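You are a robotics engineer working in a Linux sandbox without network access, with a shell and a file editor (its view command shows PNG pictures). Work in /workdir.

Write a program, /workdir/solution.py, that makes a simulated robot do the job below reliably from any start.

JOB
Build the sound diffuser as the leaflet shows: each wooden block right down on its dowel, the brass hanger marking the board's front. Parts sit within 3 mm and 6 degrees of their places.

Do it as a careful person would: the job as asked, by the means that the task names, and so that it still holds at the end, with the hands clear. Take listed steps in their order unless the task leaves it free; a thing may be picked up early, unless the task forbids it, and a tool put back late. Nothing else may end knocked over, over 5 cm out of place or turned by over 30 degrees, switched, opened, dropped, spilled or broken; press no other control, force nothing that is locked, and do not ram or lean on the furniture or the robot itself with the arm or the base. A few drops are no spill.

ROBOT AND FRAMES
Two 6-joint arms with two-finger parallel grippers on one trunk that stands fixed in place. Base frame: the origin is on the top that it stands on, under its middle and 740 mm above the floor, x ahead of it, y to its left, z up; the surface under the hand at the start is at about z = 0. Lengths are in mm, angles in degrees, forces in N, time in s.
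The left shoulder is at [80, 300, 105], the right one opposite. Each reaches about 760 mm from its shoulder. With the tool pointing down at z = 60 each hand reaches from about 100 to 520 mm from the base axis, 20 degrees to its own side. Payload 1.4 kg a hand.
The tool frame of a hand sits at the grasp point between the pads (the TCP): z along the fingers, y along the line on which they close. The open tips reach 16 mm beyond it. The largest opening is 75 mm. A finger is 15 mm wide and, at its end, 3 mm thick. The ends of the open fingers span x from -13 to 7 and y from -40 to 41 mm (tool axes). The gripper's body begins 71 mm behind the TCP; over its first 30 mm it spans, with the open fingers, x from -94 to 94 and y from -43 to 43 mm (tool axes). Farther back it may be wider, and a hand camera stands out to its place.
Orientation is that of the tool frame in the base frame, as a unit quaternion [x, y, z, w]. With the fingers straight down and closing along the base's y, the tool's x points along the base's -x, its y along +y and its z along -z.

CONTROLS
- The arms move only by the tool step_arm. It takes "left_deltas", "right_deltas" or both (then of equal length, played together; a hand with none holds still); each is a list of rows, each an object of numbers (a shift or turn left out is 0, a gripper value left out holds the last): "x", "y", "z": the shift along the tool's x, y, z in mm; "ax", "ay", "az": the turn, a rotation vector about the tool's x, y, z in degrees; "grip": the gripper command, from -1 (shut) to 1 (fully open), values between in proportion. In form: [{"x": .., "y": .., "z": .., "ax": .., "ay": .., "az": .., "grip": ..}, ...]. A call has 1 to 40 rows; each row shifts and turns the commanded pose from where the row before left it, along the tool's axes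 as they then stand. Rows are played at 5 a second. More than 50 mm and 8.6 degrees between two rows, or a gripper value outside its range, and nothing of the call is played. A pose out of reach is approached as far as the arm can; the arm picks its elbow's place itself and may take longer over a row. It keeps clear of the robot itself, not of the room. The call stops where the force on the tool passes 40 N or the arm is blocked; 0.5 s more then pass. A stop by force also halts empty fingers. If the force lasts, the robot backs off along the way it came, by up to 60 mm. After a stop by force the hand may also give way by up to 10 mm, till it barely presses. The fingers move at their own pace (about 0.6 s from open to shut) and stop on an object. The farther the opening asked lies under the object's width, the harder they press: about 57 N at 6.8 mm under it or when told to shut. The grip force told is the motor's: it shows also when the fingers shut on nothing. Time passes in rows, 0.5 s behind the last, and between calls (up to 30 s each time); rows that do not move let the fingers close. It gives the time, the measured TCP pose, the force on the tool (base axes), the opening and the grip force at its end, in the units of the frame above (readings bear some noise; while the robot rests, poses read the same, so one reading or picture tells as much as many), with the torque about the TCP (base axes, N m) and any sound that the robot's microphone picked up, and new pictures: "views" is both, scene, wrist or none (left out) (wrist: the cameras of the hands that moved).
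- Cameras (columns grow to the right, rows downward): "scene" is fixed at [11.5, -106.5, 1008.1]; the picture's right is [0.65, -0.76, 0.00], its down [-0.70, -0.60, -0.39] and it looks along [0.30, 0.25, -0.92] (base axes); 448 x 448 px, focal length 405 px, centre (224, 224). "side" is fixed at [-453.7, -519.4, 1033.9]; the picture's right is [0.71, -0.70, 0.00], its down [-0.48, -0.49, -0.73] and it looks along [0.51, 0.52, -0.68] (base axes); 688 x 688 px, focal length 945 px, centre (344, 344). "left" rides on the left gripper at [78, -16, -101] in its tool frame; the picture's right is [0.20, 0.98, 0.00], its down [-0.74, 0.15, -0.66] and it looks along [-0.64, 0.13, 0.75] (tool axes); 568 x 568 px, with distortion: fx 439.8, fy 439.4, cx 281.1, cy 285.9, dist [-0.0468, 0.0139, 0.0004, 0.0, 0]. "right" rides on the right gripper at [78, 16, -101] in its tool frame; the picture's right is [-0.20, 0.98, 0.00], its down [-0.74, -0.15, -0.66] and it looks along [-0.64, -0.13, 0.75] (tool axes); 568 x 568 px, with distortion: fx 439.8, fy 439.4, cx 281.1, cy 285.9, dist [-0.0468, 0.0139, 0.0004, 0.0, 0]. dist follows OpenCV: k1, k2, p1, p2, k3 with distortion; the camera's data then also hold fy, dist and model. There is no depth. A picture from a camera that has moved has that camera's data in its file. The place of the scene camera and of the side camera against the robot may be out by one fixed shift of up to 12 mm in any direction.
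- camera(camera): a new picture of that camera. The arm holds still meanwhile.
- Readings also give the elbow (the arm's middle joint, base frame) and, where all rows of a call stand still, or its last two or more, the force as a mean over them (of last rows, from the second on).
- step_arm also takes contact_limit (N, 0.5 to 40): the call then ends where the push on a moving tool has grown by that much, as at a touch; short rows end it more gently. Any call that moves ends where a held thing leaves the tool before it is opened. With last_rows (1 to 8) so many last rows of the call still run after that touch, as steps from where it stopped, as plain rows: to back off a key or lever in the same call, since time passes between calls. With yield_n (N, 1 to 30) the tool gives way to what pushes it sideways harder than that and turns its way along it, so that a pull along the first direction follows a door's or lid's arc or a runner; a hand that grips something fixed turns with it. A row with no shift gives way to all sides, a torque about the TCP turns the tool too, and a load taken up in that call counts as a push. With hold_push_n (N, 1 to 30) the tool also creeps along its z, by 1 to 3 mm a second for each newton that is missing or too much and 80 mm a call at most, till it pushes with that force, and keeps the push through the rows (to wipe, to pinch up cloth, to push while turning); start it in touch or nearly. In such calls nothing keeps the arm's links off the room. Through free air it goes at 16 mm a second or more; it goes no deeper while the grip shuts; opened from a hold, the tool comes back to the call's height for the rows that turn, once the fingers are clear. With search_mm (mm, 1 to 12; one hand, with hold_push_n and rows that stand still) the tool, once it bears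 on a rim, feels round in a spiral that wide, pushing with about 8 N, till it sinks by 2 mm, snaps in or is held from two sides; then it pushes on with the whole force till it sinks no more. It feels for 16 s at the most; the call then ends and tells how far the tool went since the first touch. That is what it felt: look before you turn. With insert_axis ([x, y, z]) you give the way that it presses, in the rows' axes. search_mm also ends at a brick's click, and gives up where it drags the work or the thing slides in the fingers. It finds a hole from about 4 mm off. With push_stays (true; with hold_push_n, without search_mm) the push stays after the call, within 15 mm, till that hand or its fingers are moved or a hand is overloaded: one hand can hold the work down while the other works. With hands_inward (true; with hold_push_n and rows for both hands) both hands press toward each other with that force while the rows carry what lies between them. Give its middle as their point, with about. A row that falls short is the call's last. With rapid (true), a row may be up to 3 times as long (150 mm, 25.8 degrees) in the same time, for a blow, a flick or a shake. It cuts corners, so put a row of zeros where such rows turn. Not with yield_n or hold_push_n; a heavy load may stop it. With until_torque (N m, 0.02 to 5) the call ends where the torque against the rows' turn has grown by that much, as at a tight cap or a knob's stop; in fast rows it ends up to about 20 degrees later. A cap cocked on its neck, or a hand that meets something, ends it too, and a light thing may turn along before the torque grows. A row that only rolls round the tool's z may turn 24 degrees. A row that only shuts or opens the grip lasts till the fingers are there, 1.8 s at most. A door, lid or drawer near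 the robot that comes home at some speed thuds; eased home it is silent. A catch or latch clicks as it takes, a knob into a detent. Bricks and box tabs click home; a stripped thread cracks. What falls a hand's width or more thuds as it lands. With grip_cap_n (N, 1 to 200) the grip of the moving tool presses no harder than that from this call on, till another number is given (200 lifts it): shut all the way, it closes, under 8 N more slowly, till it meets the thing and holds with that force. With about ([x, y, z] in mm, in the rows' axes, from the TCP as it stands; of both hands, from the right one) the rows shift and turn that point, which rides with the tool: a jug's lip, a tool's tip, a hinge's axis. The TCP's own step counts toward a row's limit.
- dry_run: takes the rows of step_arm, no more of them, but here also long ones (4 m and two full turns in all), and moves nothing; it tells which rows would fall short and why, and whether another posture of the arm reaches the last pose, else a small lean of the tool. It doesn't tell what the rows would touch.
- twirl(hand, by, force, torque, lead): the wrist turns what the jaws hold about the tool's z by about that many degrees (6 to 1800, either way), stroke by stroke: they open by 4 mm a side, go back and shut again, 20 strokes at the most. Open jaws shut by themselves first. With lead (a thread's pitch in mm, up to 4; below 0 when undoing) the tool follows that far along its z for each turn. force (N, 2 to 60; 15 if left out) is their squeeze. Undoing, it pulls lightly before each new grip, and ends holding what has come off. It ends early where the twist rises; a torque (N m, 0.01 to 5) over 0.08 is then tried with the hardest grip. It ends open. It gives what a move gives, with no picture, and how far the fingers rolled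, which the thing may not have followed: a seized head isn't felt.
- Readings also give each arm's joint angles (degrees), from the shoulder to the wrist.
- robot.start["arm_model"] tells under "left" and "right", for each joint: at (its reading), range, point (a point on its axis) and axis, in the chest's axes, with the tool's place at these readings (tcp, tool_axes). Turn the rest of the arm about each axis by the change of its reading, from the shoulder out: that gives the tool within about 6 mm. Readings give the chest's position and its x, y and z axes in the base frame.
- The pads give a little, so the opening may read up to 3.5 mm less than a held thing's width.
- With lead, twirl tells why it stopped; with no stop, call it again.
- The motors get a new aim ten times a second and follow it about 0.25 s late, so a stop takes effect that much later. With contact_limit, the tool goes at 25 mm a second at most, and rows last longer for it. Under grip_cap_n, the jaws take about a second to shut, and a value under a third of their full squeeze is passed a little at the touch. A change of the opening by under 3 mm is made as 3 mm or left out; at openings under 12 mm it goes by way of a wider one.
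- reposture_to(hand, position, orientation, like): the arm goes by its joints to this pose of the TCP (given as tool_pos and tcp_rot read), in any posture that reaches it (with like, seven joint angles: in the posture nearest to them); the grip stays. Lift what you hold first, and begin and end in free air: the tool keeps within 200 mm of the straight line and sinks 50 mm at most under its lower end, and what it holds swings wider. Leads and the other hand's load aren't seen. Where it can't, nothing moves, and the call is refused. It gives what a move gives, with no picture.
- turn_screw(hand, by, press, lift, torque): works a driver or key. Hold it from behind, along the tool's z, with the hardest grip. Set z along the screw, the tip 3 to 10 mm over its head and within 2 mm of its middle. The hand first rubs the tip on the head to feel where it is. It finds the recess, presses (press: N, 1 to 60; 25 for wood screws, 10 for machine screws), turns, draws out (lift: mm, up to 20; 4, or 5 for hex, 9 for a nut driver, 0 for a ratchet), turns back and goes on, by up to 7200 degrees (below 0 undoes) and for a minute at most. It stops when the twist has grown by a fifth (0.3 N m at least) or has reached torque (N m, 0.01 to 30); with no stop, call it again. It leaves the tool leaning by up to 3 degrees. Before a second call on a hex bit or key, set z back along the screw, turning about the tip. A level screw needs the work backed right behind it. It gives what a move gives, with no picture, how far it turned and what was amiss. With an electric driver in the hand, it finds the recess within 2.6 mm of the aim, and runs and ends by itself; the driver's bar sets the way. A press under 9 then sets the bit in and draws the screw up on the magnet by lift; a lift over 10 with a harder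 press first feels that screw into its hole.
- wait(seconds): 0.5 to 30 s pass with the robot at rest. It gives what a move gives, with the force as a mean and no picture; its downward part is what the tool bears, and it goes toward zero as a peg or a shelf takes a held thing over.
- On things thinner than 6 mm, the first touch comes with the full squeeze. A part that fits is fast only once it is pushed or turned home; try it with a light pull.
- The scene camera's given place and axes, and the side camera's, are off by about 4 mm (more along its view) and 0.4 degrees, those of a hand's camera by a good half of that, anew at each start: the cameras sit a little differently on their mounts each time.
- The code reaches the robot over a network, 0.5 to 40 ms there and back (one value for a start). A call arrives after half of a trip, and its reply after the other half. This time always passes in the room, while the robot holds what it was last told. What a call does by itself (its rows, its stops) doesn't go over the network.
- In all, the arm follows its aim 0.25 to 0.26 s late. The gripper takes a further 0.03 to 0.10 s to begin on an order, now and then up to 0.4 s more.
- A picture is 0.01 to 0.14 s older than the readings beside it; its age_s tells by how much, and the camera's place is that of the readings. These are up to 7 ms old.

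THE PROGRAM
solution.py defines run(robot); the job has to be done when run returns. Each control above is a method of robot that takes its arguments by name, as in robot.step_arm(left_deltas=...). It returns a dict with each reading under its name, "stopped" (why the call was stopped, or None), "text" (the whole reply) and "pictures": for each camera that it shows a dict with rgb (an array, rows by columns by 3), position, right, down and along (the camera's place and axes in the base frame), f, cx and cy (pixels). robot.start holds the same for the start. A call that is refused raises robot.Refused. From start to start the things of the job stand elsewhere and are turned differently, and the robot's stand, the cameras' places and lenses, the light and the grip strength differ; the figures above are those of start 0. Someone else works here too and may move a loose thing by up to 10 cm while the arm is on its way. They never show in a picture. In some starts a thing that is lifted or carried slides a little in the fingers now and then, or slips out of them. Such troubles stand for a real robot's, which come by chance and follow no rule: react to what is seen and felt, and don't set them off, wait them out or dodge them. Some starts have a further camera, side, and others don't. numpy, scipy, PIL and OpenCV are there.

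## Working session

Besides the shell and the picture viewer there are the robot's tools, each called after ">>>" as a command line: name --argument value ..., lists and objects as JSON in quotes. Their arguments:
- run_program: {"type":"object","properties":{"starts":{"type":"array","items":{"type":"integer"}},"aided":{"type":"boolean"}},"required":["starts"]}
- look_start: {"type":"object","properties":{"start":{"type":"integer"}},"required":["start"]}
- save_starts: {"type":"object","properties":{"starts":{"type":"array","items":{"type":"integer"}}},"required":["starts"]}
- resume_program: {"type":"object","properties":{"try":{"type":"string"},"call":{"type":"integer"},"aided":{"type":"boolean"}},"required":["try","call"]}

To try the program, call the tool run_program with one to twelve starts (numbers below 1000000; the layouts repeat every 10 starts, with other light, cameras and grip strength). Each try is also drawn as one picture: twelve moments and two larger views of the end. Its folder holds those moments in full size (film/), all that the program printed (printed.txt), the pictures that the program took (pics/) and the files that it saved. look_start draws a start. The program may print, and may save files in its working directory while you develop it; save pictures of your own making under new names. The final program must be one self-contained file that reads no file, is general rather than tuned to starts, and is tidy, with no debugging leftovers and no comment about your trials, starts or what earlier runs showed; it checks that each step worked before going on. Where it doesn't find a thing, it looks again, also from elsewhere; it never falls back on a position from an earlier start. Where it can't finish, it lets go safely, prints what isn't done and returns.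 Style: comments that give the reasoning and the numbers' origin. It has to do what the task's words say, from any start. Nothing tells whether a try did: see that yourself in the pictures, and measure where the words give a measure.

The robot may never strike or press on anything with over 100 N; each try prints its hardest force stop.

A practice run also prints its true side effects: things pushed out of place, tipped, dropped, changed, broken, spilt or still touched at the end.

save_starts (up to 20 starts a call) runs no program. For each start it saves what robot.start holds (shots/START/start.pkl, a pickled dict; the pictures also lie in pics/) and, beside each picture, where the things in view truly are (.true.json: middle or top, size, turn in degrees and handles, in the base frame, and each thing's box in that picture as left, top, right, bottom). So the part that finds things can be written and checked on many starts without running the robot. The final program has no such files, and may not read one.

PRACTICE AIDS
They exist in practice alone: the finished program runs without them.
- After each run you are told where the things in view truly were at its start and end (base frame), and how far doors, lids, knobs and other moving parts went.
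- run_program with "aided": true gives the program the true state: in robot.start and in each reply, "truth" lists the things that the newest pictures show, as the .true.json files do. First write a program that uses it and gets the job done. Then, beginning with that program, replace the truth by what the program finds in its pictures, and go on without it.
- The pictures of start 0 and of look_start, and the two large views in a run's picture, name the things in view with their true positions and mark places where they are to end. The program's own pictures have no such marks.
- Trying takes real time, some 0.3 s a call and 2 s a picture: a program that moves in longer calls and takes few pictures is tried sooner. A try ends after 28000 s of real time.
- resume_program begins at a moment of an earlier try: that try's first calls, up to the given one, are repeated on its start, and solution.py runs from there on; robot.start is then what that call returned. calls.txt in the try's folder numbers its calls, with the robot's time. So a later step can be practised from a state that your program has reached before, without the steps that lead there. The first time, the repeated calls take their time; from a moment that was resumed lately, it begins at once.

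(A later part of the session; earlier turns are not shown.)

View /workdir/tmp/a.png

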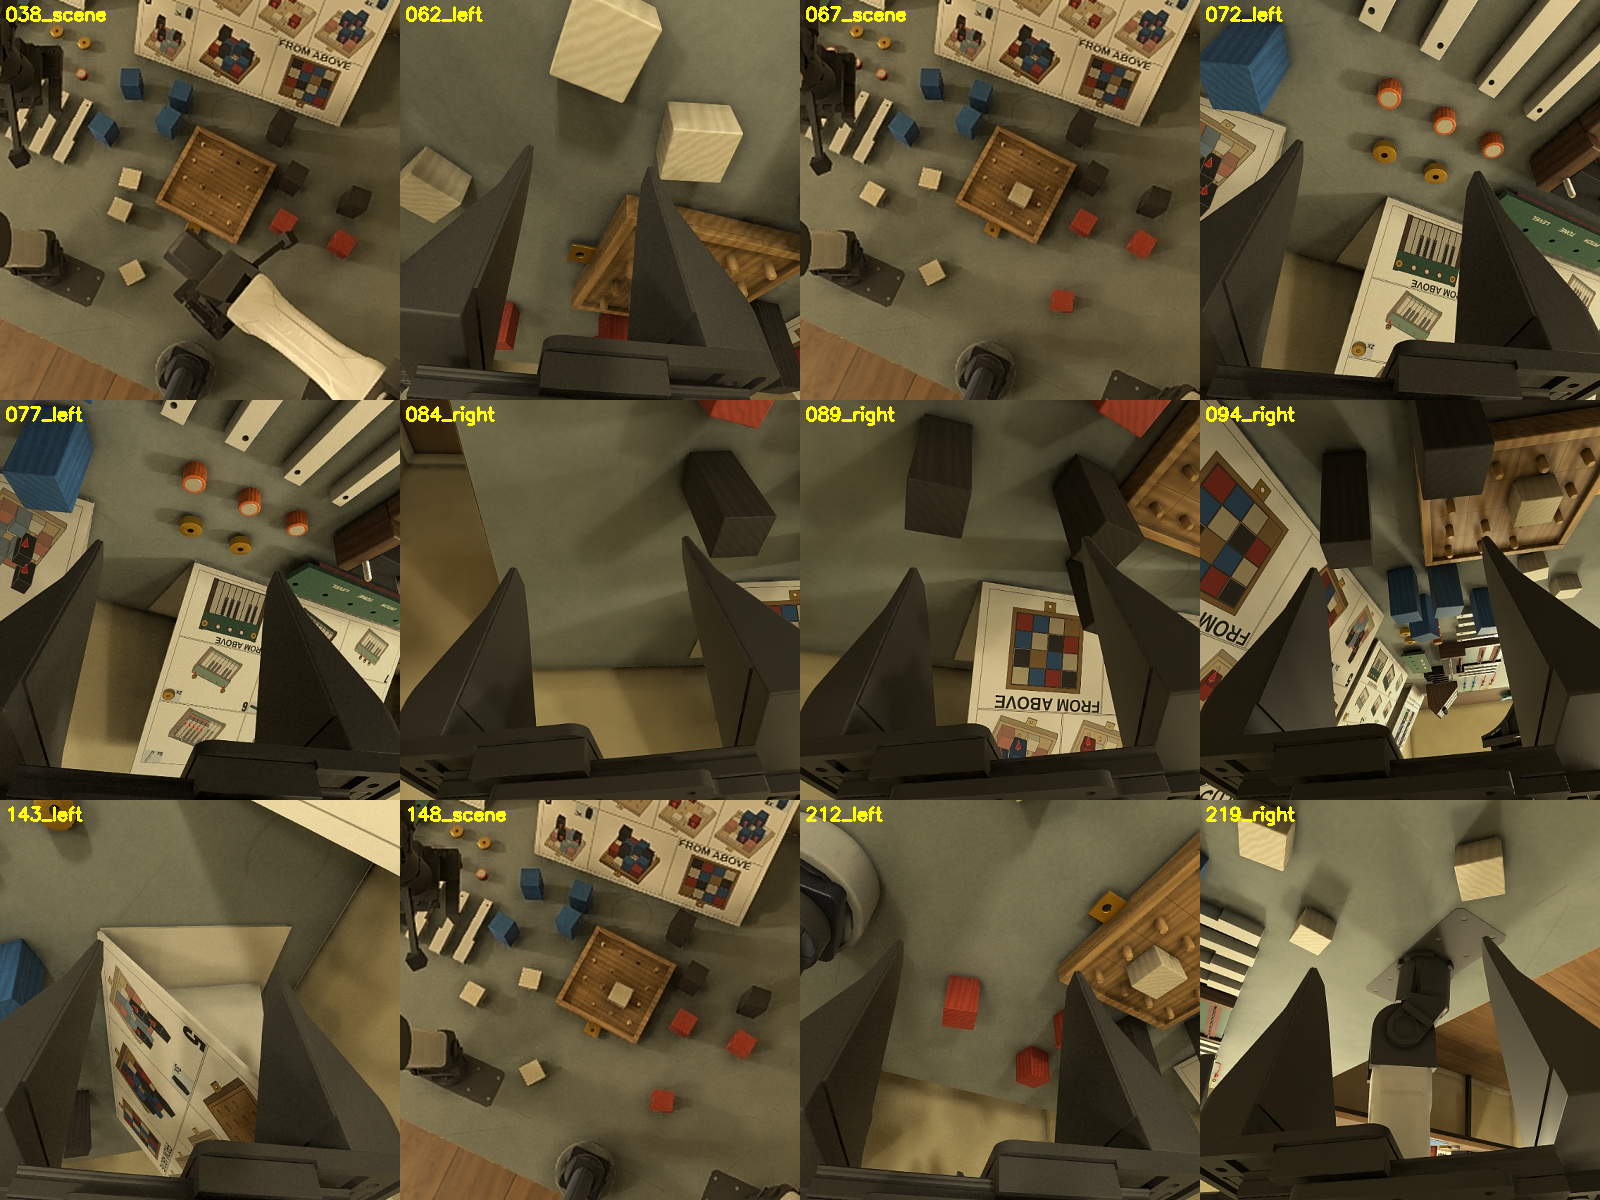

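>>> save_starts --starts '[2013]'

```text
shots/2013: start.pkl, pics/000_scene.true.json, pics/000_right.true.json, pics/000_left.true.json, pics/000_side.true.json
```

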